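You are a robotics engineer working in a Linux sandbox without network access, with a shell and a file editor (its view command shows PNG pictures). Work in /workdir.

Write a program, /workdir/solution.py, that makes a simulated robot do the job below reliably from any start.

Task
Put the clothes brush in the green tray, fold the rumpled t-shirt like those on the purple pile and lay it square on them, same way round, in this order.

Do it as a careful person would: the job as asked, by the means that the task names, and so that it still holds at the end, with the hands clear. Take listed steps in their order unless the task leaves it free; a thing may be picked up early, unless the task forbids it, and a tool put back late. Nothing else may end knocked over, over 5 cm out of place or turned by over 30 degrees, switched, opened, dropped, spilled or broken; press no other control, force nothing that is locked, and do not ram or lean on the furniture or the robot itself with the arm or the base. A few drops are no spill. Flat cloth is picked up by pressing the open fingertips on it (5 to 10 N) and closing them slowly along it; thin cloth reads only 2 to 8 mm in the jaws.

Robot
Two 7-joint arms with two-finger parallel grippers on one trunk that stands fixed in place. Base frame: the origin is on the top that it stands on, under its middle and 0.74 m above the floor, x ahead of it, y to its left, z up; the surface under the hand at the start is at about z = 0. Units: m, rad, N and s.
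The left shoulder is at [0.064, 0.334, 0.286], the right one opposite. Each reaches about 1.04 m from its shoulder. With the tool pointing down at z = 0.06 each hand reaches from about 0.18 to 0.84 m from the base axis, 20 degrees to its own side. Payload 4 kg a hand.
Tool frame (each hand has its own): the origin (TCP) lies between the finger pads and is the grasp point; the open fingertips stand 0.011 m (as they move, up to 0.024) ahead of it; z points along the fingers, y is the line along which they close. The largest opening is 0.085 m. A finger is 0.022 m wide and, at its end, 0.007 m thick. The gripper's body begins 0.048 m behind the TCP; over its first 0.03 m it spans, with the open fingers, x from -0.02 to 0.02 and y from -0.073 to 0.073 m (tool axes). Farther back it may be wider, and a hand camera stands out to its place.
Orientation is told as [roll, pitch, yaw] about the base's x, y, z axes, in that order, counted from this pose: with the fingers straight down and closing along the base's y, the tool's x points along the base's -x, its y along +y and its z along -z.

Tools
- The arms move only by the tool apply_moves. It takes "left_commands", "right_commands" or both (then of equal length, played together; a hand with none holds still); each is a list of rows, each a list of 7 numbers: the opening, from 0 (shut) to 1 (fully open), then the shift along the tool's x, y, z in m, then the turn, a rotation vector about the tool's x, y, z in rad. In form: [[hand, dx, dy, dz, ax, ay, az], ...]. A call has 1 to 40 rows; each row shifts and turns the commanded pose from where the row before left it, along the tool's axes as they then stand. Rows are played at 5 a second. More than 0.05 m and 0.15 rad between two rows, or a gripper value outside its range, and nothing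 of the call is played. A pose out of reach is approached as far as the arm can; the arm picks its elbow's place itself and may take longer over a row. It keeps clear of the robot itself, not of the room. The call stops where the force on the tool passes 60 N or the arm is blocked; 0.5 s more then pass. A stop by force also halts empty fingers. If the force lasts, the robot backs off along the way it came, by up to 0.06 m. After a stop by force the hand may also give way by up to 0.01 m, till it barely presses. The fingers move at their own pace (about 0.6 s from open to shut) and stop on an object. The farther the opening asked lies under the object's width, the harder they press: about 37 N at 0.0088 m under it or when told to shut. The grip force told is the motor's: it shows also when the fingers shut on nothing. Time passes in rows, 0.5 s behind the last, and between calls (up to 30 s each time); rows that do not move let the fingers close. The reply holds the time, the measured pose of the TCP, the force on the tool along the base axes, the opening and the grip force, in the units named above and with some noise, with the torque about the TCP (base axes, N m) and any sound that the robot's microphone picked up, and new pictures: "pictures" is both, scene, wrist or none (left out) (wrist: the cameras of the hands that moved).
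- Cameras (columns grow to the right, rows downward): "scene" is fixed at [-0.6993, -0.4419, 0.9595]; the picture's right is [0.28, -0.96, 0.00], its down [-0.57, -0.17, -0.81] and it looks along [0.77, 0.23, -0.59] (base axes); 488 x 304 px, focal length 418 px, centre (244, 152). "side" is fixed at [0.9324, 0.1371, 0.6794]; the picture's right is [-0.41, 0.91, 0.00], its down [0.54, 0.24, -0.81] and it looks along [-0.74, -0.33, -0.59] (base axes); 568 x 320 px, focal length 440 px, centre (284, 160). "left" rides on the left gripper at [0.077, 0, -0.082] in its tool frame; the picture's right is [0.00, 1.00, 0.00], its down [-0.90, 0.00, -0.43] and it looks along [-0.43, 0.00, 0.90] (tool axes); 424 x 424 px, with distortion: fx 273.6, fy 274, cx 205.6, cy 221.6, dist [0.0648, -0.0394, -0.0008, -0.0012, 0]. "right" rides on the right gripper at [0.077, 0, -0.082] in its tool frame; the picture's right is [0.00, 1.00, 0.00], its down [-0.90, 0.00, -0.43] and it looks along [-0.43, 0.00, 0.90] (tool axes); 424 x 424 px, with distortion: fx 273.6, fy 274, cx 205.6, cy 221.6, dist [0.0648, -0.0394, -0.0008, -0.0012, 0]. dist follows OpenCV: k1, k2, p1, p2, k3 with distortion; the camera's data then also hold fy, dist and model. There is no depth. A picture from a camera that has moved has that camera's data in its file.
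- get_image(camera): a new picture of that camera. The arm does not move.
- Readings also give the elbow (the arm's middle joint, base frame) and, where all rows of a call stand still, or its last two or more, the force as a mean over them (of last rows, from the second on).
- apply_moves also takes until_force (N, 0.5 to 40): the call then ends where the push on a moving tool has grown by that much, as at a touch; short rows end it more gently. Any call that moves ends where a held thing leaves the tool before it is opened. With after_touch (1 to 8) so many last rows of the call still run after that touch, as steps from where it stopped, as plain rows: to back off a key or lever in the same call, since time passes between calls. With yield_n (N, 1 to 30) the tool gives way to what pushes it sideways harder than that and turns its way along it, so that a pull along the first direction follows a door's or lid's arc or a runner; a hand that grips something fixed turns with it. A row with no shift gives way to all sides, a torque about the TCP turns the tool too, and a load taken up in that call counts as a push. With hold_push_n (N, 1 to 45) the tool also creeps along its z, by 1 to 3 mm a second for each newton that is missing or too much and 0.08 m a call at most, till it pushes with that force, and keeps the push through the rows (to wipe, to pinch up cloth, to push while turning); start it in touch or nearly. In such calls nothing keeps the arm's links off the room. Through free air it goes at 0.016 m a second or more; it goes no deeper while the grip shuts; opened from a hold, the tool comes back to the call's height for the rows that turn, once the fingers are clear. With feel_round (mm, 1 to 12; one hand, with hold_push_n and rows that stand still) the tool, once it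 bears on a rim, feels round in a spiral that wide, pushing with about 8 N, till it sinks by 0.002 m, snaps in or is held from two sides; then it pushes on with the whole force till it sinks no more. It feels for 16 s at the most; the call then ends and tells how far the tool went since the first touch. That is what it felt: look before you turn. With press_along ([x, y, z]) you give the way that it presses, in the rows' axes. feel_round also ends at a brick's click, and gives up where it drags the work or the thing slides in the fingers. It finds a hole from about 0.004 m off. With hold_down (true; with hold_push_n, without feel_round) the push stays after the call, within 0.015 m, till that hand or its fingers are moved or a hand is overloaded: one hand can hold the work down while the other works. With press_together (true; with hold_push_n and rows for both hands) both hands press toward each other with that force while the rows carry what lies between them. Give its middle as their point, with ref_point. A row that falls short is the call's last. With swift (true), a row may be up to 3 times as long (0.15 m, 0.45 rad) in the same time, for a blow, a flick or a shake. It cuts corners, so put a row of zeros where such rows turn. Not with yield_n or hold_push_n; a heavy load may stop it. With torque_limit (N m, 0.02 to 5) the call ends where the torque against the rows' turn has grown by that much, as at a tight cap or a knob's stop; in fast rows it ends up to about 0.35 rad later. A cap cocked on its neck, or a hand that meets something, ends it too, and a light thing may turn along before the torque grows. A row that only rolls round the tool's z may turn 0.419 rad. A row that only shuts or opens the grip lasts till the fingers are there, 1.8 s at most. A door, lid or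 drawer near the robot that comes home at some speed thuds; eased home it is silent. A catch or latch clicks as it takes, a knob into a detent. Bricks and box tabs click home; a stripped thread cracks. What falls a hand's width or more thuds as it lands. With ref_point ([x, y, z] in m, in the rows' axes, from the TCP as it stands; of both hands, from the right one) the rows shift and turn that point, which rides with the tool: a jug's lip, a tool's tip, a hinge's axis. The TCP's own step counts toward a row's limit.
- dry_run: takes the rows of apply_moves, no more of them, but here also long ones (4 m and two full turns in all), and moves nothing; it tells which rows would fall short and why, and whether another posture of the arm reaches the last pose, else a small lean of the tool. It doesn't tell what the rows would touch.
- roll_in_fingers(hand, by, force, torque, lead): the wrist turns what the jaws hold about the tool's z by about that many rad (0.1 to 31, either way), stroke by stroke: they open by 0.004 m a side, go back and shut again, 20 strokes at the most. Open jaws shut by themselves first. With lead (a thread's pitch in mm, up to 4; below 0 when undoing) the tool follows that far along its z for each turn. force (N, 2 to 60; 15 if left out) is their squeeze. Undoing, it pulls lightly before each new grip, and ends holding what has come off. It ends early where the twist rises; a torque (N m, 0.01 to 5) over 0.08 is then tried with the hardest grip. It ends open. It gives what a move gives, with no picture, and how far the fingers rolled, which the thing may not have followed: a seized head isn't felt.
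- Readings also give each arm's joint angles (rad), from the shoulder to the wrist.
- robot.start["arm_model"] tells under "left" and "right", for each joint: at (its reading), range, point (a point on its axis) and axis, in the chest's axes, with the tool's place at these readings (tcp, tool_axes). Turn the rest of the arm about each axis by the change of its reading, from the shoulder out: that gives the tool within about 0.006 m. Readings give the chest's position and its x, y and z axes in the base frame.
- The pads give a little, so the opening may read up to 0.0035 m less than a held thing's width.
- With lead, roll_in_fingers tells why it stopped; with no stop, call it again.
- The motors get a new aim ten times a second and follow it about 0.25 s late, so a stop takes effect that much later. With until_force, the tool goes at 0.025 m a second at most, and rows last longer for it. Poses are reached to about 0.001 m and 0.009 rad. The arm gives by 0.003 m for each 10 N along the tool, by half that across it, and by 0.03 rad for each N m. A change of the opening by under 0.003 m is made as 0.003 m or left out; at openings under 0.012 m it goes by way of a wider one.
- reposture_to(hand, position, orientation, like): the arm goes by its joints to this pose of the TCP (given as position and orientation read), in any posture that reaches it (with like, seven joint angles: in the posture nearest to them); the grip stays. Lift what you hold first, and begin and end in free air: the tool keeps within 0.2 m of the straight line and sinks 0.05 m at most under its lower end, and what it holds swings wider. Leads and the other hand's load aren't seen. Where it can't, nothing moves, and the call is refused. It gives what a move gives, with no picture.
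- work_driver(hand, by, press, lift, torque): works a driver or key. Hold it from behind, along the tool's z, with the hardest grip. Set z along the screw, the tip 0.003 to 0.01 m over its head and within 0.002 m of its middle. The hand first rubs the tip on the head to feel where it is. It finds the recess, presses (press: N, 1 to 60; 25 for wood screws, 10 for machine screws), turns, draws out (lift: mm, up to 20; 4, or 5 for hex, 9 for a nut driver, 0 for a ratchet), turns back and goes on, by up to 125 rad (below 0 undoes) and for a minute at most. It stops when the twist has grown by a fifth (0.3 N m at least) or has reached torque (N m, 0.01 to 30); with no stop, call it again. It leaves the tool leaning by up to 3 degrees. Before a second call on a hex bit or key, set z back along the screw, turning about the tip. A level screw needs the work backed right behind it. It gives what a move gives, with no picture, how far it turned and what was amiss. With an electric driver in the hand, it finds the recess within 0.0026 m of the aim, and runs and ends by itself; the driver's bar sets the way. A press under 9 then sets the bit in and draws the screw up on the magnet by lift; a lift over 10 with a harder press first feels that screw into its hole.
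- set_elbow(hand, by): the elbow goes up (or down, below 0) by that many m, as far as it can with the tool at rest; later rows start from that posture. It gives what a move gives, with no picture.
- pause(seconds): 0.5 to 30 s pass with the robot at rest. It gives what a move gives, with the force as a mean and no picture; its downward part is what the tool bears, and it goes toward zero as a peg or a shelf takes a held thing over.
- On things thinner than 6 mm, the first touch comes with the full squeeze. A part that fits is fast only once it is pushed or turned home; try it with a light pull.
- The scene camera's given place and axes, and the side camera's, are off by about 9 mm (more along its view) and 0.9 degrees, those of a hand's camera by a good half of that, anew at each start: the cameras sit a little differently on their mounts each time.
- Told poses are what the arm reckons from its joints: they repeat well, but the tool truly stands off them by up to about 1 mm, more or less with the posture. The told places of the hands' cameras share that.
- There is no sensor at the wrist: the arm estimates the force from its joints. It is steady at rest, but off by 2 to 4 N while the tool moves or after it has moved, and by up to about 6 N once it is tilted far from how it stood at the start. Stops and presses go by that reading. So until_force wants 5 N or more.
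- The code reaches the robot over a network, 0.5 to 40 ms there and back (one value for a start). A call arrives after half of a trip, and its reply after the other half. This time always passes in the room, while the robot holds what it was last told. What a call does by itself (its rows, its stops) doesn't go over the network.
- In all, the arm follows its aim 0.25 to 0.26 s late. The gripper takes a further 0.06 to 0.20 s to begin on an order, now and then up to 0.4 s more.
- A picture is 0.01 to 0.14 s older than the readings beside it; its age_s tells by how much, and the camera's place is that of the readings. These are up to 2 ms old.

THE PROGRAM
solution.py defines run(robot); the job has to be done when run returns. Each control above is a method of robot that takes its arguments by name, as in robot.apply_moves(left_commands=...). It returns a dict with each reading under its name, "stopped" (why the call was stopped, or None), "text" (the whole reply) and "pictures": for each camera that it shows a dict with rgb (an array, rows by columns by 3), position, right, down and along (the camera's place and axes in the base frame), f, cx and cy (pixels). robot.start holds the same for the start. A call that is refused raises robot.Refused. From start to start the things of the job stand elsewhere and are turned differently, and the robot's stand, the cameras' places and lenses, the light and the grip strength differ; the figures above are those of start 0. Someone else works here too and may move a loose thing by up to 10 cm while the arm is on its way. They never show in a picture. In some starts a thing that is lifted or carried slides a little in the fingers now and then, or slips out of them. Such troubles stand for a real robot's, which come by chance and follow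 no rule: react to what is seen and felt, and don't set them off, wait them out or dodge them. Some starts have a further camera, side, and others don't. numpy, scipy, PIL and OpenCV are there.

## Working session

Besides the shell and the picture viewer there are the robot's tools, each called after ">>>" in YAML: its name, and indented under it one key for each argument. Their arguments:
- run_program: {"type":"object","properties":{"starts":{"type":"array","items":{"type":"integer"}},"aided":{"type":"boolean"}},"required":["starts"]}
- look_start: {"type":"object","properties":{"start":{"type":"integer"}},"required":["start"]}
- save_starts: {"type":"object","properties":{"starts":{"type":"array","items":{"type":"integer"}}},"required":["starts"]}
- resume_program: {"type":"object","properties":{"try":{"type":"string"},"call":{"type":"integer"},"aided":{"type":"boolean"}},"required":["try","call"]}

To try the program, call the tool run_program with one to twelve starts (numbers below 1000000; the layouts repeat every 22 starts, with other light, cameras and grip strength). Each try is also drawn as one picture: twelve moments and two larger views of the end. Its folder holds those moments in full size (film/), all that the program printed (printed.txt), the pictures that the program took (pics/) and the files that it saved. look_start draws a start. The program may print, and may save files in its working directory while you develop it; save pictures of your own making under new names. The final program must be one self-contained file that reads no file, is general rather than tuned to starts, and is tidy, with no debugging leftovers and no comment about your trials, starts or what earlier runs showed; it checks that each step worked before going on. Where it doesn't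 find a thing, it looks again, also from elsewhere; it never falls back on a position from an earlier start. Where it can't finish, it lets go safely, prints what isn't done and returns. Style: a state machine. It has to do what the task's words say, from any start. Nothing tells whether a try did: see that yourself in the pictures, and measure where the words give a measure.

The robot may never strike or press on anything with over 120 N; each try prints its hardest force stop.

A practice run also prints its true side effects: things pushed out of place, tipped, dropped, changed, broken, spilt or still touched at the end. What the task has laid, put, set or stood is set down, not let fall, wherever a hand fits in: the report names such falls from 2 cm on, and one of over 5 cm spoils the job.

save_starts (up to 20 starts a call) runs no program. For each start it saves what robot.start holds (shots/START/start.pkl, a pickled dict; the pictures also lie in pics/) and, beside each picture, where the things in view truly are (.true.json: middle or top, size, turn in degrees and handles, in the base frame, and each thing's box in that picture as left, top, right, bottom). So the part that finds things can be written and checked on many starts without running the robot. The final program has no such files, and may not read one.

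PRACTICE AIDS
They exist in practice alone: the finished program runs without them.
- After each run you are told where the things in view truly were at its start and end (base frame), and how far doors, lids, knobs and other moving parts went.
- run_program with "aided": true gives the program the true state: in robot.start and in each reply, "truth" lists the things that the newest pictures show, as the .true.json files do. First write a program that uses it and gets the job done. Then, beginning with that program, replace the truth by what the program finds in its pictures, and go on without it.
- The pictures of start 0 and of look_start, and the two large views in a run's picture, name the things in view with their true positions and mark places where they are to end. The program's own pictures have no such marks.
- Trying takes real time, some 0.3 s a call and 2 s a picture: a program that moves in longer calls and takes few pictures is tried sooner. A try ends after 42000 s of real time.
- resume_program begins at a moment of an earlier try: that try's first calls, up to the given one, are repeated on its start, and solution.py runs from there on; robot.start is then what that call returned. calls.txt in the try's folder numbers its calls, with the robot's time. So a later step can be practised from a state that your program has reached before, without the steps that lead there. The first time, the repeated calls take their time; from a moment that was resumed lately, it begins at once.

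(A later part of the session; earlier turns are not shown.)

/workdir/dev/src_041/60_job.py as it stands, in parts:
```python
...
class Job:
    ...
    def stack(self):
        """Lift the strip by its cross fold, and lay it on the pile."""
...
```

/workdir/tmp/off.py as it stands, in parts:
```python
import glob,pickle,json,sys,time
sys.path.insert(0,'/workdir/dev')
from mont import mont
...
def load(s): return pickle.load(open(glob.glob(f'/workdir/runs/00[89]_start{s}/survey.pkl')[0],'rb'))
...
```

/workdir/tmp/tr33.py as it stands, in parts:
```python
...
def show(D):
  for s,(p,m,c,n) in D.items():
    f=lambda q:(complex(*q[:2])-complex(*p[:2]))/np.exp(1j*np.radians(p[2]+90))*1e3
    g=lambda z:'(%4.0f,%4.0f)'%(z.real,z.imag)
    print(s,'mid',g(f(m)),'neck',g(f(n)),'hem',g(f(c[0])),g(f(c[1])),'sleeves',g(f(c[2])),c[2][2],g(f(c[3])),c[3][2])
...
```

>>> run_program:
  starts: [245,244,248,254,256,258,249,255,257,262,263,247]
  aided: false

```text
start 245: the program ran to its end; ended at 252 s after 128 calls; force stops 0; side effects: none; picture: runs/041_start245/film.png
truly, at the start (base frame, m): clothes brush middle [0.209, 0.086, 0.079], turned 78.0 degrees; green tray top [0.164, -0.516, 0.004], turned 119.0 degrees; small t-shirt middle [0.205, -0.221, 0.026], its own corners (two of the hem, then the upper outer ends) [[0.187, -0.216, 0.001], [0.223, -0.272, 0.001], [0.247, -0.307, 0.005], [0.136, -0.15, 0.001]], the middle of its top edge [0.21, -0.336, 0.001], 24% lying open; folded school t-shirt middle [0.217, 0.092, 0.052], turned 67.0 degrees; folded school t-shirt middle [0.218, 0.098, 0.031], turned 68.0 degrees
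truly, at the end (base frame, m): clothes brush middle [0.163, -0.515, 0.021], turned 121.0 degrees; green tray top [0.164, -0.516, 0.004], turned 119.0 degrees; small t-shirt middle [0.205, -0.221, 0.026], its own corners (two of the hem, then the upper outer ends) [[0.187, -0.216, 0.001], [0.223, -0.272, 0.001], [0.247, -0.307, 0.005], [0.136, -0.15, 0.001]], the middle of its top edge [0.21, -0.336, 0.001], 24% lying open
No room was found to fold the shirt in.
No room was found to fold the shirt in.
No room was found to fold the shirt in.
Not done: fold the t-shirt; lay it on the pile

start 244: the program ran to its end; ended at 708 s after 301 calls; force stops 0; side effects: none; picture: runs/041_start244/film.png
truly, at the start (base frame, m): clothes brush middle [0.223, -0.047, 0.079], turned 161.0 degrees; green tray top [0.67, -0.448, 0.004], turned 169.0 degrees; small t-shirt middle [0.483, -0.167, 0.026], its own corners (two of the hem, then the upper outer ends) [[0.465, -0.172, 0.001], [0.525, -0.2, 0.001], [0.564, -0.217, 0.005], [0.386, -0.145, 0.001]], the middle of its top edge [0.549, -0.262, 0.001], 24% lying open; folded school t-shirt middle [0.218, -0.038, 0.052], turned 149.0 degrees; green tray middle [0.67, -0.448, 0.013], turned 169.0 degrees; folded school t-shirt middle [0.212, -0.041, 0.031], turned 150.0 degrees; folded school t-shirt middle [0.215, -0.05, 0.01], turned 147.0 degrees
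truly, at the end (base frame, m): clothes brush middle [0.672, -0.449, 0.021], turned -10.0 degrees; green tray top [0.67, -0.448, 0.004], turned 169.0 degrees; small t-shirt middle [0.218, -0.031, 0.076], its own corners (two of the hem, then the upper outer ends) [[0.199, -0.121, 0.069], [0.128, -0.084, 0.067], [0.164, -0.027, 0.095], [0.191, -0.059, 0.079]], the middle of its top edge [0.156, -0.125, 0.064], 25% lying open
Done.

start 248: the program ran to its end; ended at 2084 s after 824 calls; force stops 0; side effects: none; picture: runs/041_start248/film.png
truly, at the start (base frame, m): clothes brush middle [0.266, -0.056, 0.079], turned 152.0 degrees; green tray top [0.627, -0.449, 0.004], turned 152.0 degrees; small t-shirt middle [0.451, -0.155, 0.026], its own corners (two of the hem, then the upper outer ends) [[0.434, -0.165, 0.001], [0.5, -0.176, 0.001], [0.541, -0.183, 0.005], [0.352, -0.157, 0.001]], the middle of its top edge [0.538, -0.23, 0.001], 24% lying open; green tray middle [0.627, -0.449, 0.013], turned 152.0 degrees; folded school t-shirt middle [0.262, -0.047, 0.052], turned 140.0 degrees; folded school t-shirt middle [0.256, -0.05, 0.031], turned 141.0 degrees; folded school t-shirt middle [0.256, -0.057, 0.01], turned 139.0 degrees
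truly, at the end (base frame, m): clothes brush middle [0.619, -0.443, 0.021], turned -26.0 degrees; green tray top [0.621, -0.446, 0.004], turned 152.0 degrees; small t-shirt middle [0.27, -0.043, 0.076], its own corners (two of the hem, then the upper outer ends) [[0.221, -0.119, 0.069], [0.212, -0.111, 0.069], [0.236, -0.071, 0.08], [0.294, -0.091, 0.087]], the middle of its top edge [0.188, -0.13, 0.064], 25% lying open
Spreading the shirt again: the side folds are off
Spreading the shirt again: the first side fold is off
Spreading the shirt again: the first side fold is off
Done.

start 254: the program ran to its end; ended at 538 s after 231 calls; force stops 0; side effects: none; picture: runs/041_start254/film.png
truly, at the start (base frame, m): clothes brush middle [0.269, -0.048, 0.079], turned 120.0 degrees; green tray top [0.629, -0.447, 0.004], turned 127.0 degrees; small t-shirt middle [0.49, -0.291, 0.026], its own corners (two of the hem, then the upper outer ends) [[0.478, -0.306, 0.001], [0.544, -0.293, 0.001], [0.585, -0.285, 0.005], [0.398, -0.328, 0.001]], the middle of its top edge [0.598, -0.33, 0.001], 24% lying open; folded school t-shirt middle [0.271, -0.038, 0.052], turned 108.0 degrees; folded school t-shirt middle [0.27, -0.034, 0.031], turned 109.0 degrees; folded school t-shirt middle [0.266, -0.041, 0.01], turned 107.0 degrees; green tray middle [0.629, -0.447, 0.013], turned 127.0 degrees
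truly, at the end (base frame, m): clothes brush middle [0.629, -0.447, 0.021], turned 127.0 degrees; green tray top [0.629, -0.447, 0.004], turned 127.0 degrees; small t-shirt middle [0.28, -0.039, 0.076], its own corners (two of the hem, then the upper outer ends) [[0.201, -0.1, 0.064], [0.187, -0.047, 0.069], [0.221, -0.03, 0.073], [0.274, -0.077, 0.087]], the middle of its top edge [0.167, -0.066, 0.064], 25% lying open
Done.

start 256: the program ran to its end; ended at 1119 s after 442 calls; force stops 0; side effects: none; picture: runs/041_start256/film.png
truly, at the start (base frame, m): clothes brush middle [0.505, 0.391, 0.079], turned 38.0 degrees; green tray top [0.178, -0.1, 0.004], turned 35.0 degrees; small t-shirt middle [0.327, 0.144, 0.026], its own corners (two of the hem, then the upper outer ends) [[0.319, 0.162, 0.001], [0.302, 0.097, 0.001], [0.291, 0.056, 0.005], [0.333, 0.243, 0.001]], the middle of its top edge [0.245, 0.064, 0.001], 24% lying open; folded school t-shirt middle [0.515, 0.391, 0.052], turned 26.0 degrees; folded school t-shirt middle [0.522, 0.398, 0.031], turned 27.0 degrees; folded school t-shirt middle [0.513, 0.399, 0.01], turned 25.0 degrees; green tray middle [0.178, -0.1, 0.013], turned 35.0 degrees
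truly, at the end (base frame, m): clothes brush middle [0.182, -0.099, 0.021], turned 36.0 degrees; green tray top [0.178, -0.1, 0.004], turned 35.0 degrees; small t-shirt middle [0.521, 0.381, 0.079], its own corners (two of the hem, then the upper outer ends) [[0.491, 0.441, 0.065], [0.513, 0.468, 0.072], [0.517, 0.443, 0.087], [0.483, 0.406, 0.082]], the middle of its top edge [0.469, 0.491, 0.064], 25% lying open
Done.

start 258: the program ran to its end; ended at 1505 s after 620 calls; force stops 0; side effects: none; picture: runs/041_start258/film.png
truly, at the start (base frame, m): clothes brush middle [0.235, -0.526, 0.079], turned -68.0 degrees; green tray top [0.192, 0.122, 0.004], turned -123.0 degrees; small t-shirt middle [0.142, -0.143, 0.026], its own corners (two of the hem, then the upper outer ends) [[0.159, -0.15, 0.001], [0.13, -0.09, 0.001], [0.111, -0.053, 0.005], [0.202, -0.221, 0.001]], the middle of its top edge [0.151, -0.028, 0.001], 24% lying open; folded school t-shirt middle [0.232, -0.536, 0.052], turned -79.0 degrees; folded school t-shirt middle [0.239, -0.536, 0.031], turned -78.0 degrees; folded school t-shirt middle [0.243, -0.529, 0.01], turned -81.0 degrees
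truly, at the end (base frame, m): clothes brush middle [0.193, 0.124, 0.021], turned -123.0 degrees; green tray top [0.192, 0.122, 0.004], turned -123.0 degrees; small t-shirt middle [0.222, -0.534, 0.079], its own corners (two of the hem, then the upper outer ends) [[0.299, -0.501, 0.064], [0.295, -0.524, 0.075], [0.282, -0.565, 0.083], [0.256, -0.523, 0.089]], the middle of its top edge [0.339, -0.513, 0.07], 25% lying open; folded school t-shirt middle [0.232, -0.536, 0.052], turned -79.0 degrees; folded school t-shirt middle [0.239, -0.536, 0.031], turned -78.0 degrees
Spreading the shirt again: the side folds are off
Spreading the shirt again: the side folds are off
Spreading the shirt again: the first side fold is off
Done.

start 249: the program ran to its end; ended at 1048 s after 443 calls; force stops 0; side effects: none; picture: runs/041_start249/film.png
truly, at the start (base frame, m): clothes brush middle [0.219, -0.055, 0.079], turned 130.0 degrees; green tray top [0.657, -0.485, 0.004], turned 143.0 degrees; small t-shirt middle [0.418, -0.279, 0.026], its own corners (two of the hem, then the upper outer ends) [[0.4, -0.28, 0.001], [0.453, -0.32, 0.001], [0.488, -0.344, 0.005], [0.329, -0.237, 0.001]], the middle of its top edge [0.464, -0.385, 0.001], 24% lying open; folded school t-shirt middle [0.219, -0.046, 0.052], turned 118.0 degrees; folded school t-shirt middle [0.211, -0.038, 0.031], turned 119.0 degrees; folded school t-shirt middle [0.211, -0.047, 0.01], turned 117.0 degrees; green tray middle [0.657, -0.485, 0.013], turned 143.0 degrees
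truly, at the end (base frame, m): clothes brush middle [0.652, -0.489, 0.021], turned -37.0 degrees; green tray top [0.657, -0.485, 0.004], turned 143.0 degrees; small t-shirt middle [0.22, -0.046, 0.076], its own corners (two of the hem, then the upper outer ends) [[0.153, -0.125, 0.067], [0.17, -0.082, 0.07], [0.183, -0.133, 0.079], [0.178, -0.045, 0.077]], the middle of its top edge [0.117, -0.108, 0.062], 26% lying open
Spreading the shirt again: the side folds are off
Done.

start 255: the program ran to its end; ended at 588 s after 242 calls; force stops 0; side effects: none; picture: runs/041_start255/film.png
truly, at the start (base frame, m): clothes brush middle [0.222, -0.071, 0.079], turned 154.0 degrees; green tray top [0.741, -0.501, 0.004], turned 116.0 degrees; small t-shirt middle [0.442, -0.294, 0.026], its own corners (two of the hem, then the upper outer ends) [[0.425, -0.302, 0.001], [0.488, -0.321, 0.001], [0.529, -0.332, 0.005], [0.343, -0.285, 0.001]], the middle of its top edge [0.52, -0.378, 0.001], 24% lying open; green tray middle [0.741, -0.501, 0.013], turned 116.0 degrees; folded school t-shirt middle [0.217, -0.062, 0.052], turned 142.0 degrees; folded school t-shirt middle [0.212, -0.066, 0.031], turned 143.0 degrees; folded school t-shirt middle [0.213, -0.073, 0.01], turned 141.0 degrees
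truly, at the end (base frame, m): clothes brush middle [0.737, -0.499, 0.021], turned -63.0 degrees; green tray top [0.741, -0.501, 0.004], turned 116.0 degrees; small t-shirt middle [0.226, -0.058, 0.075], its own corners (two of the hem, then the upper outer ends) [[0.192, -0.142, 0.071], [0.153, -0.119, 0.071], [0.179, -0.07, 0.071], [0.253, -0.119, 0.085]], the middle of its top edge [0.141, -0.139, 0.064], 27% lying open
Done.

start 257: the program ran to its end; ended at 529 s after 220 calls; force stops 0; side effects: none; picture: runs/041_start257/film.png
truly, at the start (base frame, m): clothes brush middle [0.678, 0.387, 0.079], turned 50.0 degrees; green tray top [0.209, -0.172, 0.004], turned 51.0 degrees; small t-shirt middle [0.347, 0.197, 0.026], its own corners (two of the hem, then the upper outer ends) [[0.342, 0.215, 0.001], [0.316, 0.154, 0.001], [0.299, 0.115, 0.005], [0.368, 0.294, 0.001]], the middle of its top edge [0.255, 0.129, 0.001], 24% lying open; folded school t-shirt middle [0.687, 0.389, 0.052], turned 38.0 degrees; folded school t-shirt middle [0.694, 0.399, 0.031], turned 39.0 degrees; folded school t-shirt middle [0.688, 0.401, 0.01], turned 36.0 degrees; green tray middle [0.209, -0.172, 0.013], turned 51.0 degrees
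truly, at the end (base frame, m): clothes brush middle [0.212, -0.17, 0.021], turned 51.0 degrees; green tray top [0.209, -0.172, 0.004], turned 51.0 degrees; small t-shirt middle [0.693, 0.387, 0.075], its own corners (two of the hem, then the upper outer ends) [[0.59, 0.401, 0.067], [0.697, 0.504, 0.069], [0.662, 0.43, 0.067], [0.692, 0.458, 0.08]], the middle of its top edge [0.618, 0.48, 0.064], 28% lying open
Done.

start 262: the program ran to its end; ended at 455 s after 182 calls; force stops 0; side effects: none; picture: runs/041_start262/film.png
truly, at the start (base frame, m): clothes brush middle [0.221, -0.482, 0.079], turned -74.0 degrees; green tray top [0.204, 0.148, 0.004], turned -102.0 degrees; small t-shirt middle [0.185, -0.098, 0.026], its own corners (two of the hem, then the upper outer ends) [[0.202, -0.105, 0.001], [0.17, -0.047, 0.001], [0.149, -0.01, 0.005], [0.249, -0.174, 0.001]], the middle of its top edge [0.188, 0.017, 0.001], 24% lying open; folded school t-shirt middle [0.218, -0.491, 0.052], turned -86.0 degrees; folded school t-shirt middle [0.224, -0.494, 0.031], turned -85.0 degrees; folded school t-shirt middle [0.229, -0.489, 0.01], turned -88.0 degrees
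truly, at the end (base frame, m): clothes brush middle [0.205, 0.151, 0.021], turned 77.0 degrees; green tray top [0.204, 0.148, 0.004], turned -102.0 degrees; small t-shirt middle [0.209, -0.491, 0.076], its own corners (two of the hem, then the upper outer ends) [[0.286, -0.466, 0.072], [0.303, -0.528, 0.068], [0.252, -0.508, 0.069], [0.25, -0.489, 0.088]], the middle of its top edge [0.327, -0.487, 0.064], 27% lying open; folded school t-shirt middle [0.218, -0.491, 0.052], turned -86.0 degrees; folded school t-shirt middle [0.224, -0.494, 0.031], turned -85.0 degrees
Done.

start 263: the program ran to its end; ended at 850 s after 367 calls; force stops 0; side effects: none; picture: runs/041_start263/film.png
truly, at the start (base frame, m): clothes brush middle [0.506, 0.49, 0.079], turned 63.0 degrees; green tray top [0.136, -0.151, 0.004], turned 66.0 degrees; small t-shirt middle [0.375, 0.237, 0.026], its own corners (two of the hem, then the upper outer ends) [[0.367, 0.254, 0.001], [0.351, 0.19, 0.001], [0.342, 0.148, 0.005], [0.379, 0.336, 0.001]], the middle of its top edge [0.295, 0.155, 0.001], 24% lying open; folded school t-shirt middle [0.514, 0.494, 0.052], turned 51.0 degrees; folded school t-shirt middle [0.511, 0.499, 0.031], turned 52.0 degrees; folded school t-shirt middle [0.504, 0.499, 0.01], turned 50.0 degrees; green tray middle [0.136, -0.151, 0.013], turned 66.0 degrees
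truly, at the end (base frame, m): clothes brush middle [0.136, -0.149, 0.021], turned 67.0 degrees; green tray top [0.136, -0.151, 0.004], turned 66.0 degrees; small t-shirt middle [0.526, 0.491, 0.076], its own corners (two of the hem, then the upper outer ends) [[0.427, 0.531, 0.071], [0.498, 0.588, 0.077], [0.498, 0.512, 0.069], [0.512, 0.474, 0.096]], the middle of its top edge [0.44, 0.566, 0.064], 26% lying open
The shirt does not lie neatly on the pile.
Done.

start 247: the program ran to its end; ended at 443 s after 179 calls; force stops 0; side effects: none; picture: runs/041_start247/film.png
truly, at the start (base frame, m): clothes brush middle [0.542, 0.419, 0.079], turned 54.0 degrees; green tray top [0.203, -0.077, 0.004], turned 10.0 degrees; small t-shirt middle [0.475, 0.169, 0.026], its own corners (two of the hem, then the upper outer ends) [[0.463, 0.184, 0.001], [0.461, 0.117, 0.001], [0.46, 0.075, 0.005], [0.459, 0.266, 0.001]], the middle of its top edge [0.413, 0.072, 0.001], 24% lying open; folded school t-shirt middle [0.551, 0.422, 0.052], turned 42.0 degrees; folded school t-shirt middle [0.555, 0.43, 0.031], turned 43.0 degrees; folded school t-shirt middle [0.549, 0.431, 0.01], turned 40.0 degrees; green tray middle [0.203, -0.077, 0.013], turned 10.0 degrees
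truly, at the end (base frame, m): clothes brush middle [0.2, -0.079, 0.021], turned 9.0 degrees; green tray top [0.202, -0.078, 0.004], turned 10.0 degrees; small t-shirt middle [0.554, 0.412, 0.077], its own corners (two of the hem, then the upper outer ends) [[0.473, 0.448, 0.067], [0.517, 0.486, 0.067], [0.534, 0.458, 0.074], [0.512, 0.42, 0.093]], the middle of its top edge [0.465, 0.488, 0.064], 27% lying open
Done.
```

```bash
cd /workdir; cmp solution.py dev/final_041.py && echo same; cat > tmp/tr41.py <<'E'
import sys; sys.path.insert(0,'/workdir/tmp')
from tr33 import show
D={244:((0.218,-0.038,149),(0.218,-0.031,0.076),[[0.199,-0.121,0.069],[0.128,-0.084,0.067],[0.164,-0.027,0.095],[0.191,-0.059,0.079]],[0.156,-0.125]),
248:((0.262,-0.047,140),(0.27,-0.043,0.076),[[0.221,-0.119,0.069],[0.212,-0.111,0.069],[0.236,-0.071,0.08],[0.294,-0.091,0.087]],[0.188,-0.13]),
254:((0.271,-0.038,108),(0.28,-0.039,0.076),[[0.201,-0.1,0.064],[0.187,-0.047,0.069],[0.221,-0.03,0.073],[0.274,-0.077,0.087]],[0.167,-0.066]),
256:((0.515,0.391,26),(0.521,0.381,0.079),[[0.491,0.441,0.065],[0.513,0.468,0.072],[0.517,0.443,0.087],[0.483,0.406,0.082]],[0.469,0.491]),
258:((0.232,-0.536,-79),(0.222,-0.534,0.079),[[0.299,-0.501,0.064],[0.295,-0.524,0.075],[0.282,-0.565,0.083],[0.256,-0.523,0.089]],[0.339,-0.513]),
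249:((0.219,-0.046,118),(0.22,-0.046,0.076),[[0.153,-0.125,0.067],[0.17,-0.082,0.07],[0.183,-0.133,0.079],[0.178,-0.045,0.077]],[0.117,-0.108]),
255:((0.217,-0.062,142),(0.226,-0.058,0.075),[[0.192,-0.142,0.071],[0.153,-0.119,0.071],[0.179,-0.07,0.071],[0.253,-0.119,0.085]],[0.141,-0.139]),
257:((0.687,0.389,38),(0.693,0.387,0.075),[[0.59,0.401,0.067],[0.697,0.504,0.069],[0.662,0.43,0.067],[0.692,0.458,0.08]],[0.618,0.48]),
262:((0.218,-0.491,-86),(0.209,-0.491,0.076),[[0.286,-0.466,0.072],[0.303,-0.528,0.068],[0.252,-0.508,0.069],[0.25,-0.489,0.088]],[0.327,-0.487]),
263:((0.514,0.494,51),(0.526,0.491,0.076),[[0.427,0.531,0.071],[0.498,0.588,0.077],[0.498,0.512,0.069],[0.512,0.474,0.096]],[0.44,0.566]),
247:((0.551,0.422,42),(0.554,0.412,0.077),[[0.473,0.448,0.067],[0.517,0.486,0.067],[0.534,0.458,0.074],[0.512,0.42,0.093]],[0.465,0.488])}
if __name__=='__main__': show(D)
E
python3 tmp/tr41.py; ls runs/041_start244/pics | tail -4; cat runs/041_start244/pics/$(ls runs/041_start244/pics | grep json | tail -1); ls runs/041_start244/film; for d in runs/041_*; do echo $d $(stat -c %y $d/printed.txt | cut -c1-16); done
```

```text
same
244 mid (  -6,  -4) neck ( 107,  -8) hem (  81,  26) (  86, -53) sleeves (  18, -52) 0.095 (  32, -12) 0.079
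248 mid (  -8,   4) neck ( 111,  -3) hem (  82,  15) (  81,   3) sleeves (  35,  -4) 0.08 (  13,  53) 0.087
254 mid (  -8,   4) neck ( 108,  -6) hem (  86,  37) (  83, -17) sleeves (  45, -23) 0.073 (   9,  38) 0.087
256 mid ( -12,  -1) neck ( 110,  -2) hem (  55,  -0) (  70, -32) sleeves (  46, -25) 0.087 (  28,  22) 0.082
258 mid (  -9,   4) neck ( 109,   2) hem (  72,  22) (  64,  -0) sleeves (  44, -38) 0.083 (  26,   8) 0.089
249 mid (  -1,   0) neck ( 119,   7) hem (  95,  39) (  60,   9) sleeves (  73,  60) 0.079 (  36, -20) 0.077
255 mid (  -9,   5) neck ( 107, -12) hem (  78,  30) (  84, -15) sleeves (  30, -25) 0.071 (  23,  63) 0.085
257 mid (  -5,  -3) neck ( 114,  -2) hem (  69,  69) (  84, -79) sleeves (  48,  -6) 0.067 (  51, -46) 0.08
262 mid (  -9,   1) neck ( 109,  -4) hem (  70,  20) (  82, -43) sleeves (  33, -19) 0.069 (  32,  -0) 0.088
263 mid ( -11,  -5) neck ( 103,  -9) hem (  91,  26) (  72, -63) sleeves (  24,  -4) 0.069 ( -11,  17) 0.096
247 mid (  -9,   4) neck ( 107,  20) hem (  72,  41) (  70, -18) sleeves (  38, -11) 0.074 (  25,  30) 0.093
316_right.json
316_right.png
341_left.json
341_left.png
{"position": [0.2747, -0.0429, 0.4997], "right": [-0.5241, -0.8516, 0.0012], "down": [-0.8006, 0.4931, 0.3403], "along": [-0.2905, 0.1774, -0.9403], "f": 273.6, "cx": 205.6, "cy": 221.6, "fy": 274.0, "dist": [0.0648, -0.0394, -0.0008, -0.0012, 0], "model": "radial", "age_s": 0.045}00_0s.png
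01_29s.png
02_61s.png
03_90s.png
04_153s.png
05_190s.png
06_239s.png
07_298s.png
08_378s.png
09_469s.png
10_581s.png
11_708s.png
runs/041_start244 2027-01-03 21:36
runs/041_start245 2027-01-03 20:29
runs/041_start247 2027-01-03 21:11
runs/041_start248 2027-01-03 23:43
runs/041_start249 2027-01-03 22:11
runs/041_start254 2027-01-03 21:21
runs/041_start255 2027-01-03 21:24
runs/041_start256 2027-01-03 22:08
runs/041_start257 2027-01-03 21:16
runs/041_start258 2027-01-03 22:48
runs/041_start262 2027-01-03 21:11
runs/041_start263 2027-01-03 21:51
```

```bash
cd /workdir; cat > tmp/endview.py <<'E'
import sys,glob,json,cv2,numpy as np,importlib
sys.path[:0]=['/workdir/tmp','/workdir/dev']
run,mod=sys.argv[1:3]; D=importlib.import_module(mod).D; ims=[]
for s,(p,m,c,n) in D.items():
    f=[f for f in sorted(glob.glob(f'/workdir/runs/{run}_start{s}/pics/*.json'),key=lambda f:int(f.split('/')[-1].split('_')[0])) if 'left' in f or 'right' in f][-1]
    J=json.load(open(f)); im=cv2.imread(f[:-4]+'png'); N=380; size=.34; t=np.linspace(-size/2,size/2,N)
    al=np.exp(1j*np.radians(p[2]+90)); z=complex(*p[:2])+al*(-t[:,None]-1j*t[None,:])
    P=np.stack([z.real,z.imag,np.full(z.shape,.068)],-1)-J['position']; o=P@np.array([J['right'],J['down'],J['along']]).T
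    uv=cv2.projectPoints(o.reshape(-1,3),np.zeros(3),np.zeros(3),np.array([[J['f'],0,J['cx']],[0,J['fy'],J['cy']],[0,0,1]]),np.array(J['dist'],float))[0].reshape(N,N,2).astype('f4')
    r=cv2.remap(im,uv[...,0],uv[...,1],cv2.INTER_CUBIC); r=np.uint8(255*(r/255.)**.75)
    for mg,col in((0,(0,255,255)),(.015,(0,0,255))):
        a,b=(.189/2+mg)/size,(.229/2+mg)/size; cv2.rectangle(r,(round((.5-a)*(N-1)),round((.5-b)*(N-1))),(round((.5+a)*(N-1)),round((.5+b)*(N-1))),col,1)
    cv2.putText(r,str(s),(4,N-8),0,.6,(0,0,0),2); ims.append(r)
ims+=[np.zeros_like(ims[0])]*(-len(ims)%4)
cv2.imwrite(f'/workdir/tmp/end{run}.png',np.vstack([np.hstack(ims[i:i+4]) for i in range(0,len(ims),4)]))
E
python3 tmp/endview.py 041 tr41
```

```text
(no output)
```

View /workdir/tmp/end041.png

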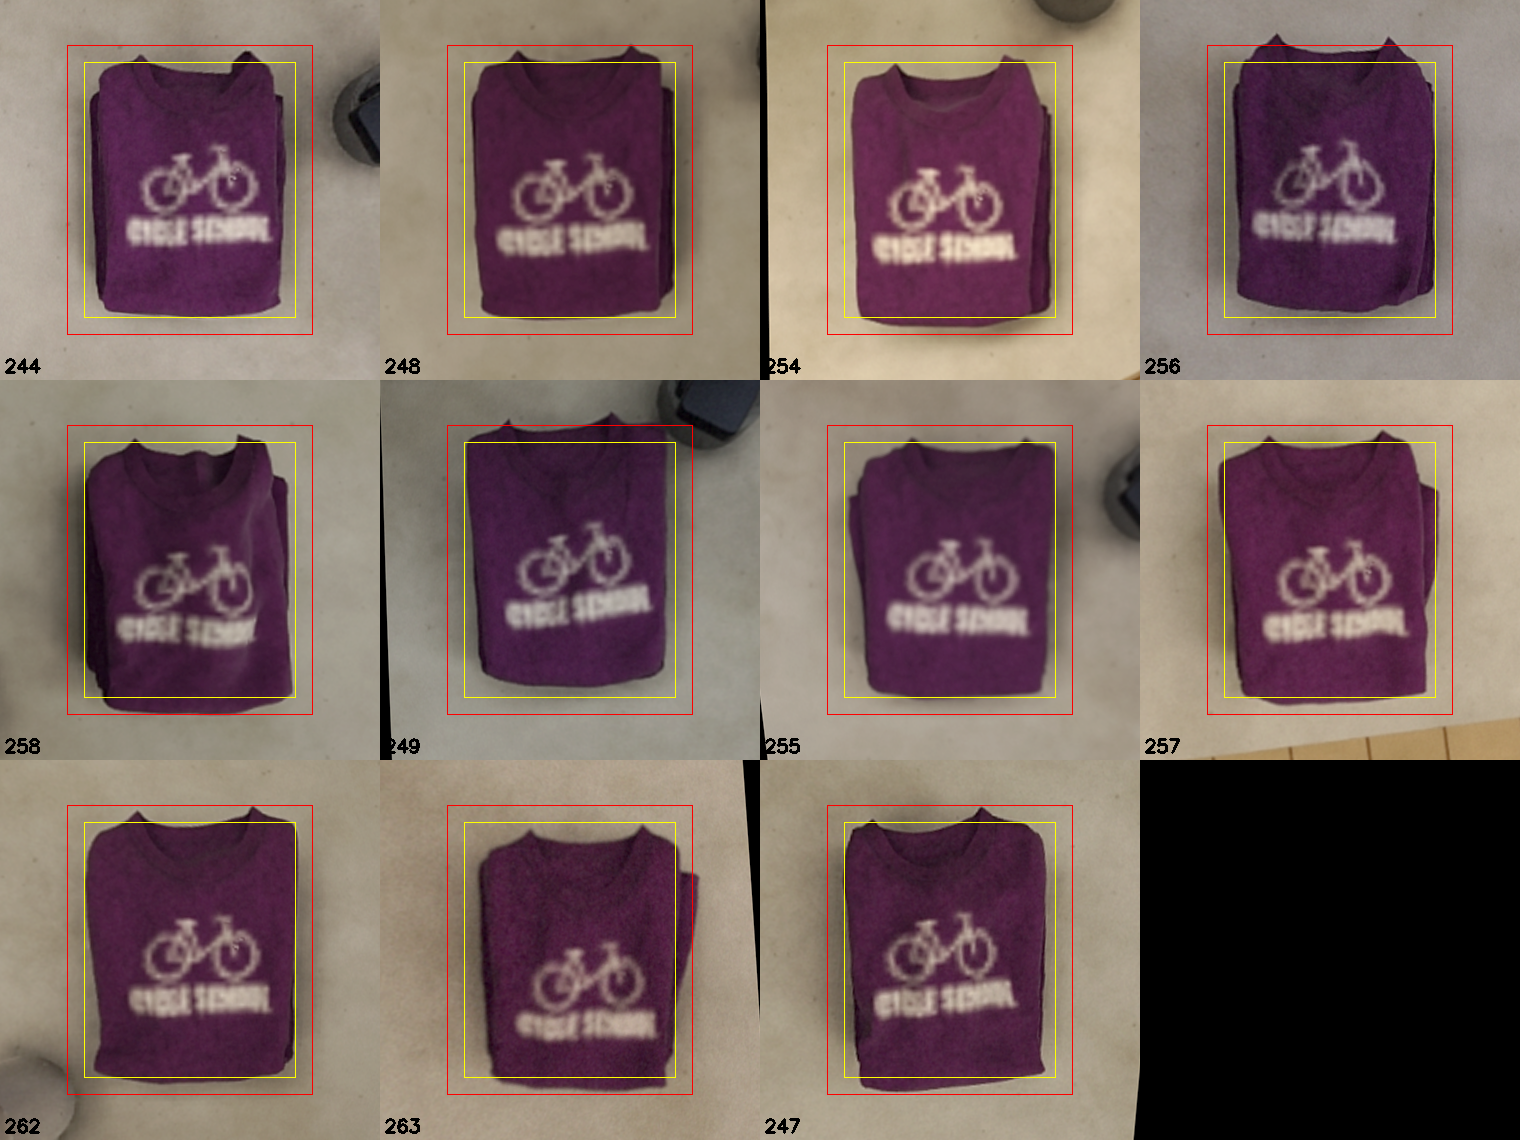

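View /workdir/runs/041_start245/film.png

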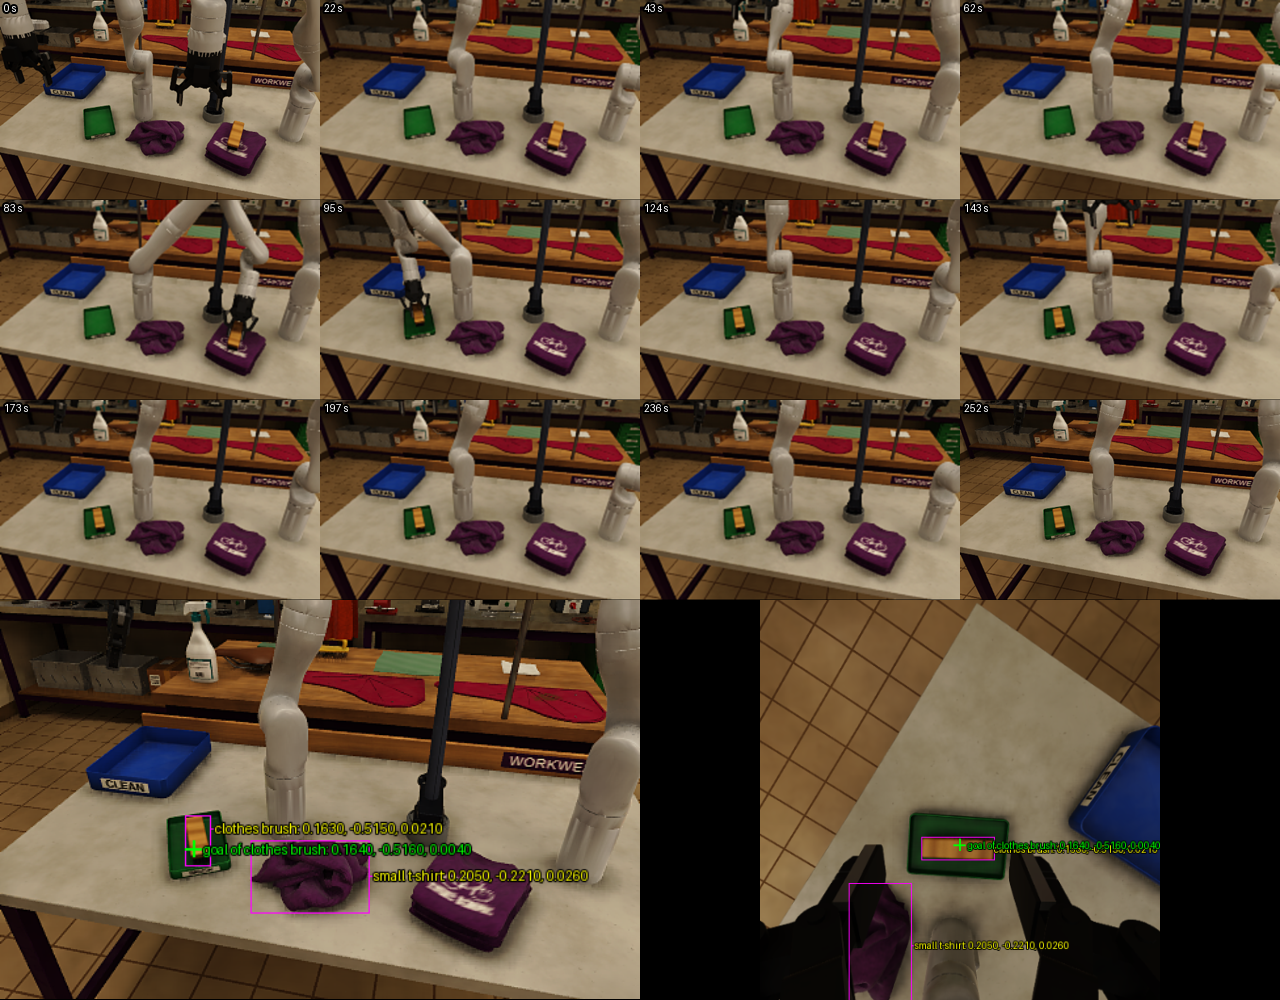

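```bash
cd /workdir; cat > tmp/ba.py <<'E'
import sys,glob,json,cv2,numpy as np,importlib
sys.path[:0]=['/workdir/tmp','/workdir/dev']
run,mod=sys.argv[1:3]; D=importlib.import_module(mod).D; rows=[]
def rect(f,p,h):
    J=json.load(open(f)); im=cv2.imread(f[:-4]+'png'); N=450; size=.30; t=np.linspace(-size/2,size/2,N)
    al=np.exp(1j*np.radians(p[2]+90)); z=complex(*p[:2])+al*(-t[:,None]-1j*t[None,:])
    P=np.stack([z.real,z.imag,np.full(z.shape,h)],-1)-J['position']; o=P@np.array([J['right'],J['down'],J['along']]).T
    uv=cv2.projectPoints(o.reshape(-1,3),np.zeros(3),np.zeros(3),np.array([[J['f'],0,J['cx']],[0,J['fy'],J['cy']],[0,0,1]]),np.array(J['dist'],float))[0].reshape(N,N,2).astype('f4')
    r=cv2.remap(im,uv[...,0],uv[...,1],cv2.INTER_CUBIC); r=np.uint8(255*(r/255.)**.7)
    for k in range(-14,15): x=round((.5+k*.01/size)*(N-1)); cv2.line(r,(x,0),(x,14 if k%5==0 else 7),(0,0,0)); cv2.line(r,(x,148),(x,152),(0,255,255))
    cam=(complex(*J['position'][:2])-complex(*p[:2]))/al
    cv2.putText(r,'%s %s cam %.2f %.2f %.2f'%(s,f.split('/')[-1][:-5],cam.real,cam.imag,J['position'][2]),(4,N-8),0,.5,(0,0,0),1); return r
for s in map(int,sys.argv[3:]):
    p=D[s][0]; F=[f for f in sorted(glob.glob(f'/workdir/runs/{run}_start{s}/pics/*.json'),key=lambda f:int(f.split('/')[-1].split('_')[0])) if 'left' in f or 'right' in f]
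    end=cv2.imread(sorted(glob.glob(f'/workdir/runs/{run}_start{s}/film/*.png'))[-1]); 
    film=cv2.imread(f'/workdir/runs/{run}_start{s}/film.png')[600:,:640]
    rows.append(np.hstack([rect(F[-4],p,.062),rect(F[-1],p,.066),cv2.resize(film,(720,450),interpolation=cv2.INTER_CUBIC)]))
cv2.imwrite('/workdir/tmp/ba.png',np.vstack(rows))
E
python3 tmp/ba.py 041 tr41 263 257 258
```

```text
(no output)
```

View /workdir/tmp/ba.png

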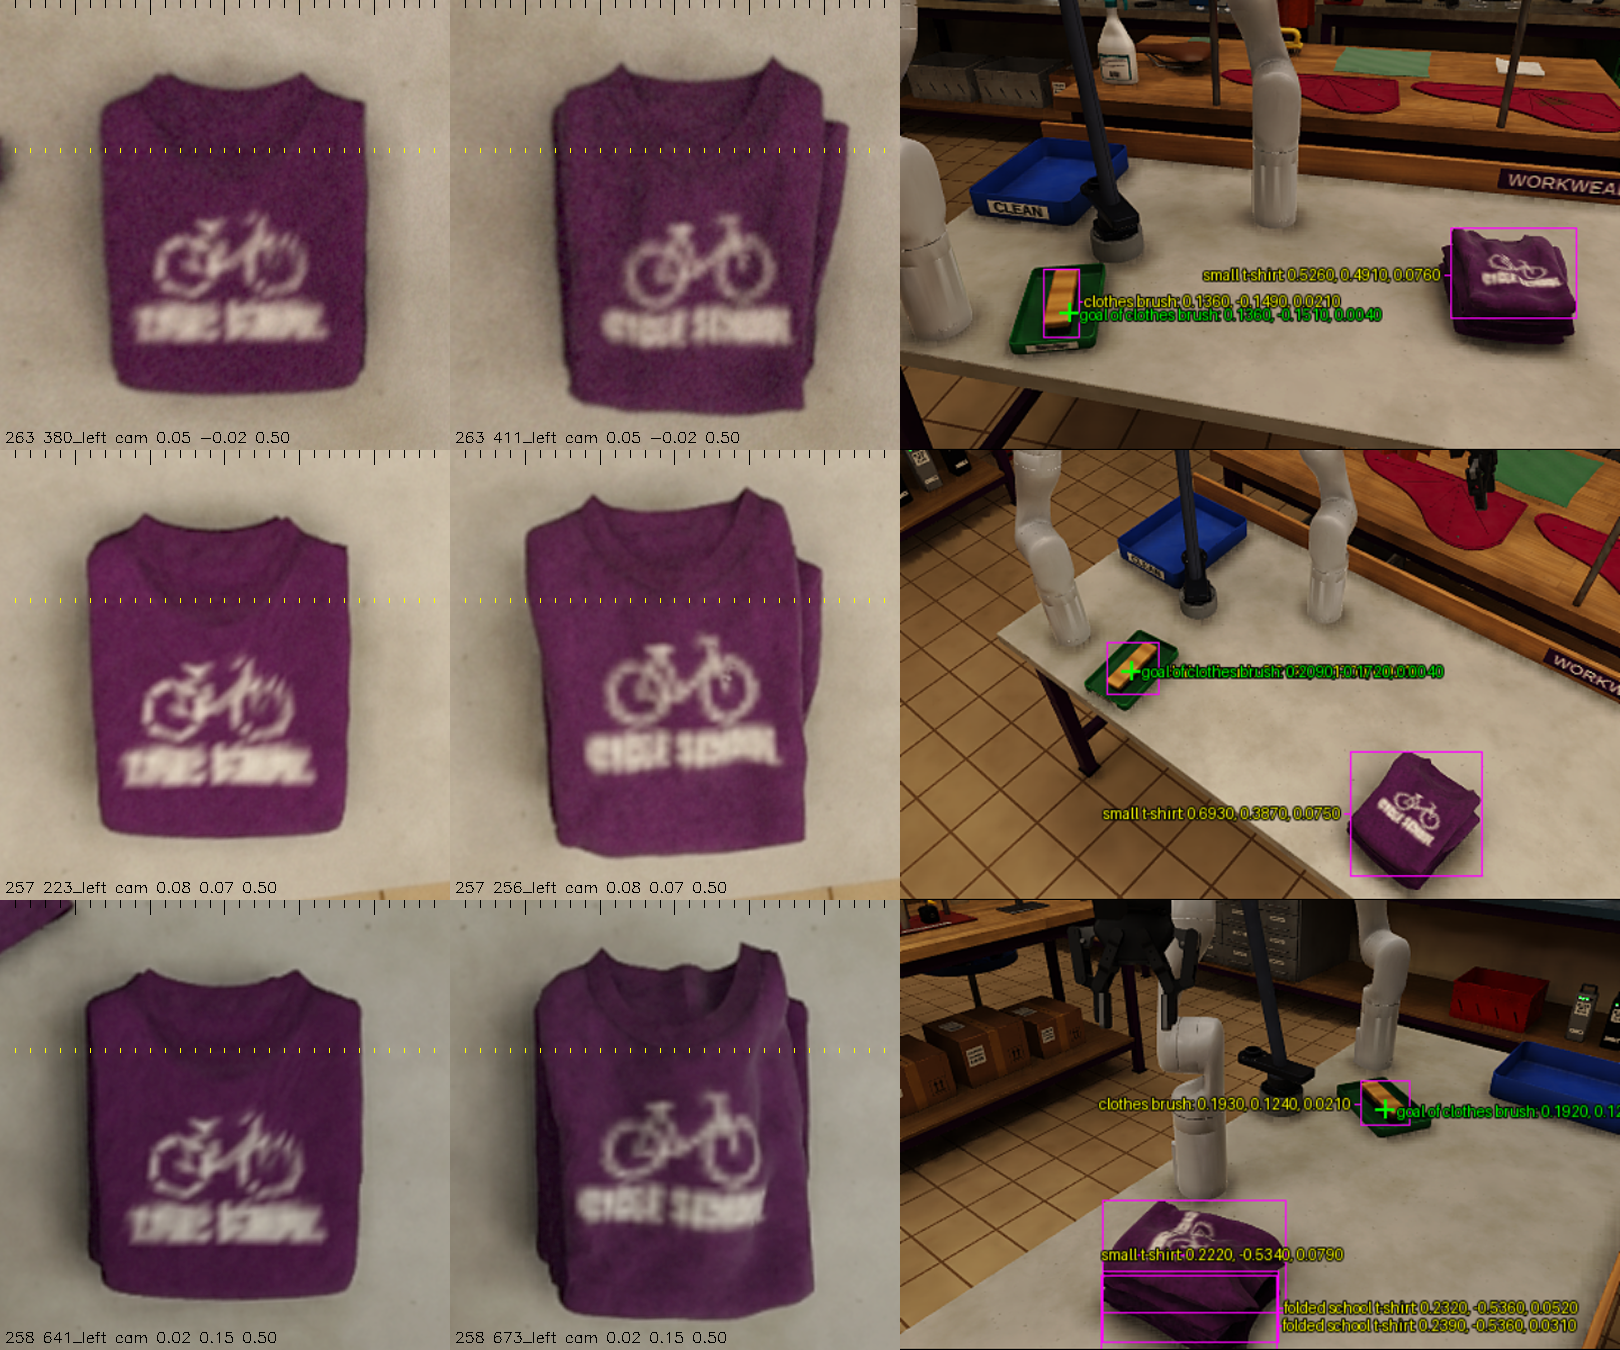

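```bash
cd /workdir; grep -n "def stack_in" -B2 -A42 dev/src/30_sight.py | cut -d- -f2- | cut -c1-140; grep -n "def look" -A48 dev/src/30_sight.py | cut -d- -f2-; grep -n "def from_above" -A16 dev/src/30_sight.py| cut -d- -f2-; cat tmp/t_ck3.py; ls runs/*/p_*after.pkl | wc -l; grep -n "^def \|^class " dev/src/10_geometry.py | tr '\n' ' '
```

```text
243:def stack_in(view, pile):
    """The silhouette of the pile and what lies on it, at the height of one more shirt."""
    purple = opened((view.from_above(PILE_HEIGHT + 0.012) == PURPLE) | pile.mask(-0.02), 0.004)
    return patches(purple & pile.mask(0.1), 0)[0]


def collar_aside(view, pile):
    """How far the top collar is from the pile's middle line. Its two tips are small peaks of the outline."""
    along, across = np.arange(0.06, 0.15, 0.001), np.linspace(-0.1, 0.1, 101)
    points = xyz(pile.centre + pile.along * (along[:, None] + 1j * across), PILE_HEIGHT + 0.006)
    outline = np.sum(cv2.remap(view.labels, *view.pixels(points), cv2.INTER_NEAREST) == PURPLE, 0, float)
    peaks = ndimage.gaussian_filter1d(ndimage.maximum_filter1d(ndimage.white_tophat(outline, 11), 3), 1)
    return max(across[30:-30], key=lambda middle: np.interp([middle - 0.052, middle + 0.052], across, peaks).sum())


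def find_pile(views, near, search=0.12):
    """The pile near a point, with `along` towards its collar, and how ill the outline fits."""
    top, foot = merged(views, PILE_HEIGHT - 0.012), merged(views, 0.01)
    gap = 0.025 if area((top == WOOD) & (np.abs(GRID - near) < 0.12)) > 0.002 else 0.008
    purple = solid(np.isin(top, (PURPLE, WOOD)), gap) & solid(np.isin(foot, (PURPLE, WOOD, UNSEEN)), gap)
    outline = spaced(PILE_OUTLINE, 48)
    centre, along, misfit = fit_outline(outline, purple, top == UNSEEN, near, search)
    emblem = print_on(Box(centre, along, PILE_WIDTH, PILE_WIDTH), top)
    if emblem is not None and abs(centre - emblem) > 0.012:
        centre, along, misfit = fit_outline(outline, purple, top == UNSEEN, centre, 0.03, unit(centre - emblem))
    return Box(centre, along, PILE_LENGTH, PILE_WIDTH), misfit


def pick_out_pile(views, within):
    """Of the purple things in view, the one that is squared up or has the brush on it; or None."""
    top, options = merged(views, PILE_HEIGHT), [(0.01, None)]
    for patch in patches(opened(solid(np.isin(top, (PURPLE, WOOD)) & within), 0.03), 0.02):
        if area(patch & (top == PURPLE)) > 0.012:
            near = GRID[patch].mean()
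            pile, misfit = find_pile(sorted(views, key=lambda view: abs(flat(view.position) - near)), near, 0.2)
            options.append((misfit - 0.006 * (area(pile.mask() & (top == WOOD)) > 0.002), pile))
    return min(options, key=lambda option: option[0])[1]


class Site:
    """The table top and what stands on it."""

    def __init__(self):
169:    def look(self, points, height=0.66, unlike=()):
        """One view that shows as many of the points as can be, from elsewhere than the views `unlike`."""
        points = np.atleast_1d(points)
        points = points[::len(points) // 80 + 1]
        distance, swing, yaw, pitch = (values.ravel() for values in np.meshgrid(
            np.arange(0.18, 0.8, 0.05), np.arange(-1.5, 1.55, 0.15), [-0.5, 0, 0.5], [-0.35, -0.15, 0, 0.2]))
        options = []
        for hand in HANDS:
            eye = BASE[hand] + distance * np.exp(1j * swing)
            positions, axes = camera_pose(eye, height, swing + yaw, pitch)
            joints, strain = posture(hand, positions, axes)
            rays = (xyz(points, 0) - xyz(eye, height)[:, None]) @ axes @ turn_about(1, -CAMERA_PITCH)
            up, side = rays[..., 0] / rays[..., 2], np.abs(rays[..., 1] / rays[..., 2])
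            missed = np.minimum(ramp(up, 0.55, 0.8) + ramp(up, 0.08, -0.1) + ramp(side, 0.5, 0.74), 1).mean(1)
            behind = np.minimum(ramp(off_segment(BASE[OTHER[hand]], eye[:, None], points), 0.12, 0.05), 1).mean(1)
            cost = 6 * (missed + behind) + 2 * strain + np.abs(points.mean() - eye) / height
            for view in unlike:
                cost += 3 * (np.abs(flat(view.position) - eye) < 0.12)
            balls = body(hand, joints, Arms.ELBOW_SLACK)
            room = np.minimum(self.arms.site.gap(balls), gap_between(balls, body(OTHER[hand], RESTS[OTHER[hand]])))
            best = np.argmin(cost + 99 * (room < 0.04))
            options.append((cost[best] + 4 * self.arms.holds(hand), hand, positions[best], axes[best]))
        _, hand, position, axes = min(options, key=lambda option: option[0])
        self.arms.travel({hand: (position, axes)})
        return self.view(hand)


def fit_outline(outline, mask, unseen, near, search, along=0j):
    """Where, near a point, the points of an outline lie best on a mask's edge: centre, direction and misfit.

    If `along` is given, the direction is roughly that.
    """
    distance, seen = outside(mask), outside(unseen) > 0.012

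    def misfit(params):
        place, turn = params[:, :1] + 1j * params[:, 1:2], np.exp(1j * params[:, 2:])
        edge, inner = (place + turn * outline * scale for scale in (1, 0.6))
        return (np.where(at(seen, edge), np.minimum(np.abs(between_cells(distance, edge)), 0.014), 0.012).mean(1)
                + 0.03 * (at(seen, inner) & ~at(mask, inner)).mean(1)
                + 0.004 * abs(along) * ramp(np.abs(np.angle(turn[:, 0] * np.conj(along))), 0.6, 1.2))

    guesses = np.random.default_rng(0).uniform(-1, 1, (3000, 3)) * [search, search, np.pi] + [near.real, near.imag, 0]
    (x, y, angle), cost = minimise(misfit, guesses, [0.012, 0.012, 0.12], keep=8)
    return complex(x, y), np.exp(1j * angle), cost


def find_tray(views, within):
    """The green tray's rim, or None."""
    labels = merged(views, TRAY_HEIGHT - 0.004)
84:    def from_above(self, height=0.0, image=None):
        """The labels (or another image of the picture's size) on the grid, at this height."""
        blend = cv2.INTER_NEAREST if image is None else cv2.INTER_LINEAR
        return cv2.remap(self.labels if image is None else image, *self.pixels(xyz(GRID, height)), blend)

    def shadow(self, box, height):
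        """The cells that a box of this height covers or hides."""
        eye = flat(self.position)
        top = eye + (box.corners(0.012) - eye) * self.position[2] / (self.position[2] - height)
        return drawn(hull(np.append(box.corners(0.012), top)))


def merged(views, height=0.0):
    """Labels on the grid, each from the first view that sees the cell."""
    labels = np.zeros(GRID.shape, np.uint8)
    for view in views:
        labels = np.where(labels == UNSEEN, view.from_above(height), labels)
import sys; sys.path.insert(0,'/workdir/tmp')
exec(open('/workdir/tmp/t_ck.py').read().split("if __name__")[0])
for f in sorted(glob.glob('/workdir/runs/%s_start*/p_*after.pkl'%sys.argv[1])):
    view,pile=pview(f); b,_=pview([g for g in sorted(glob.glob(f[:f.rindex('/')]+'/p_*before.pkl')) if g<f][-1]); pm=stack_in(b,pile)&pile.mask(0.03); pp=print_on(pile,b.from_above(PILE_HEIGHT))
    stack, emblem = stack_in(view, pile), print_on(pile, view.from_above(PILE_HEIGHT + 0.024))
    beyond = np.sort(outside(pile.mask()) * (stack & (outside(pm) > 0.004)), axis=None)[-5]; width = np.ptp(np.quantile(cross(pile.along, GRID[stack]), [0.001, 0.999])); sh=(emblem-pp)/pile.along; c=collar_aside(view,pile)
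    print(f[14:31],'out %3.0f'%(1e3*beyond),'width %.0f'%(1e3*width),'pile %.0f'%(1e3*np.ptp(cross(pile.along,GRID[pm]))),'shift %3.0f %3.0f'%(1e3*sh.real,1e3*sh.imag),'collar %3.0f (pile %3.0f)'%(1e3*c,1e3*collar_aside(b,pile)),'fault %.2f'%max(beyond / 0.015, abs(width - PILE_WIDTH) / 0.025, abs(c) / 0.023, abs(sh.real) / 0.035, abs(sh.imag) / 0.023))
82
14:class Setback(Exception): 25:def unit(z): 29:def dot(a, b): 33:def cross(a, b): 38:def mirror(z, point, along): 42:def off_segment(z, a, b): 47:def ramp(value, good, bad): 52:def xyz(z, height): 56:def flat(position): 60:def cell(z): 66:def at(field, z): 70:def between_cells(field, z): 75:def outside(mask): 83:def drawn(polygon): 95:def opened(mask, radius): 99:def closed(mask, radius): 103:def area(mask): 107:def patches(mask, least): 114:def border(mask): 120:def hull(points): 125:def spaced(polygon, count): 133:class Box: 154:def minimise(cost, guesses, spread, keep=6, rounds=16, trials=48): 
```

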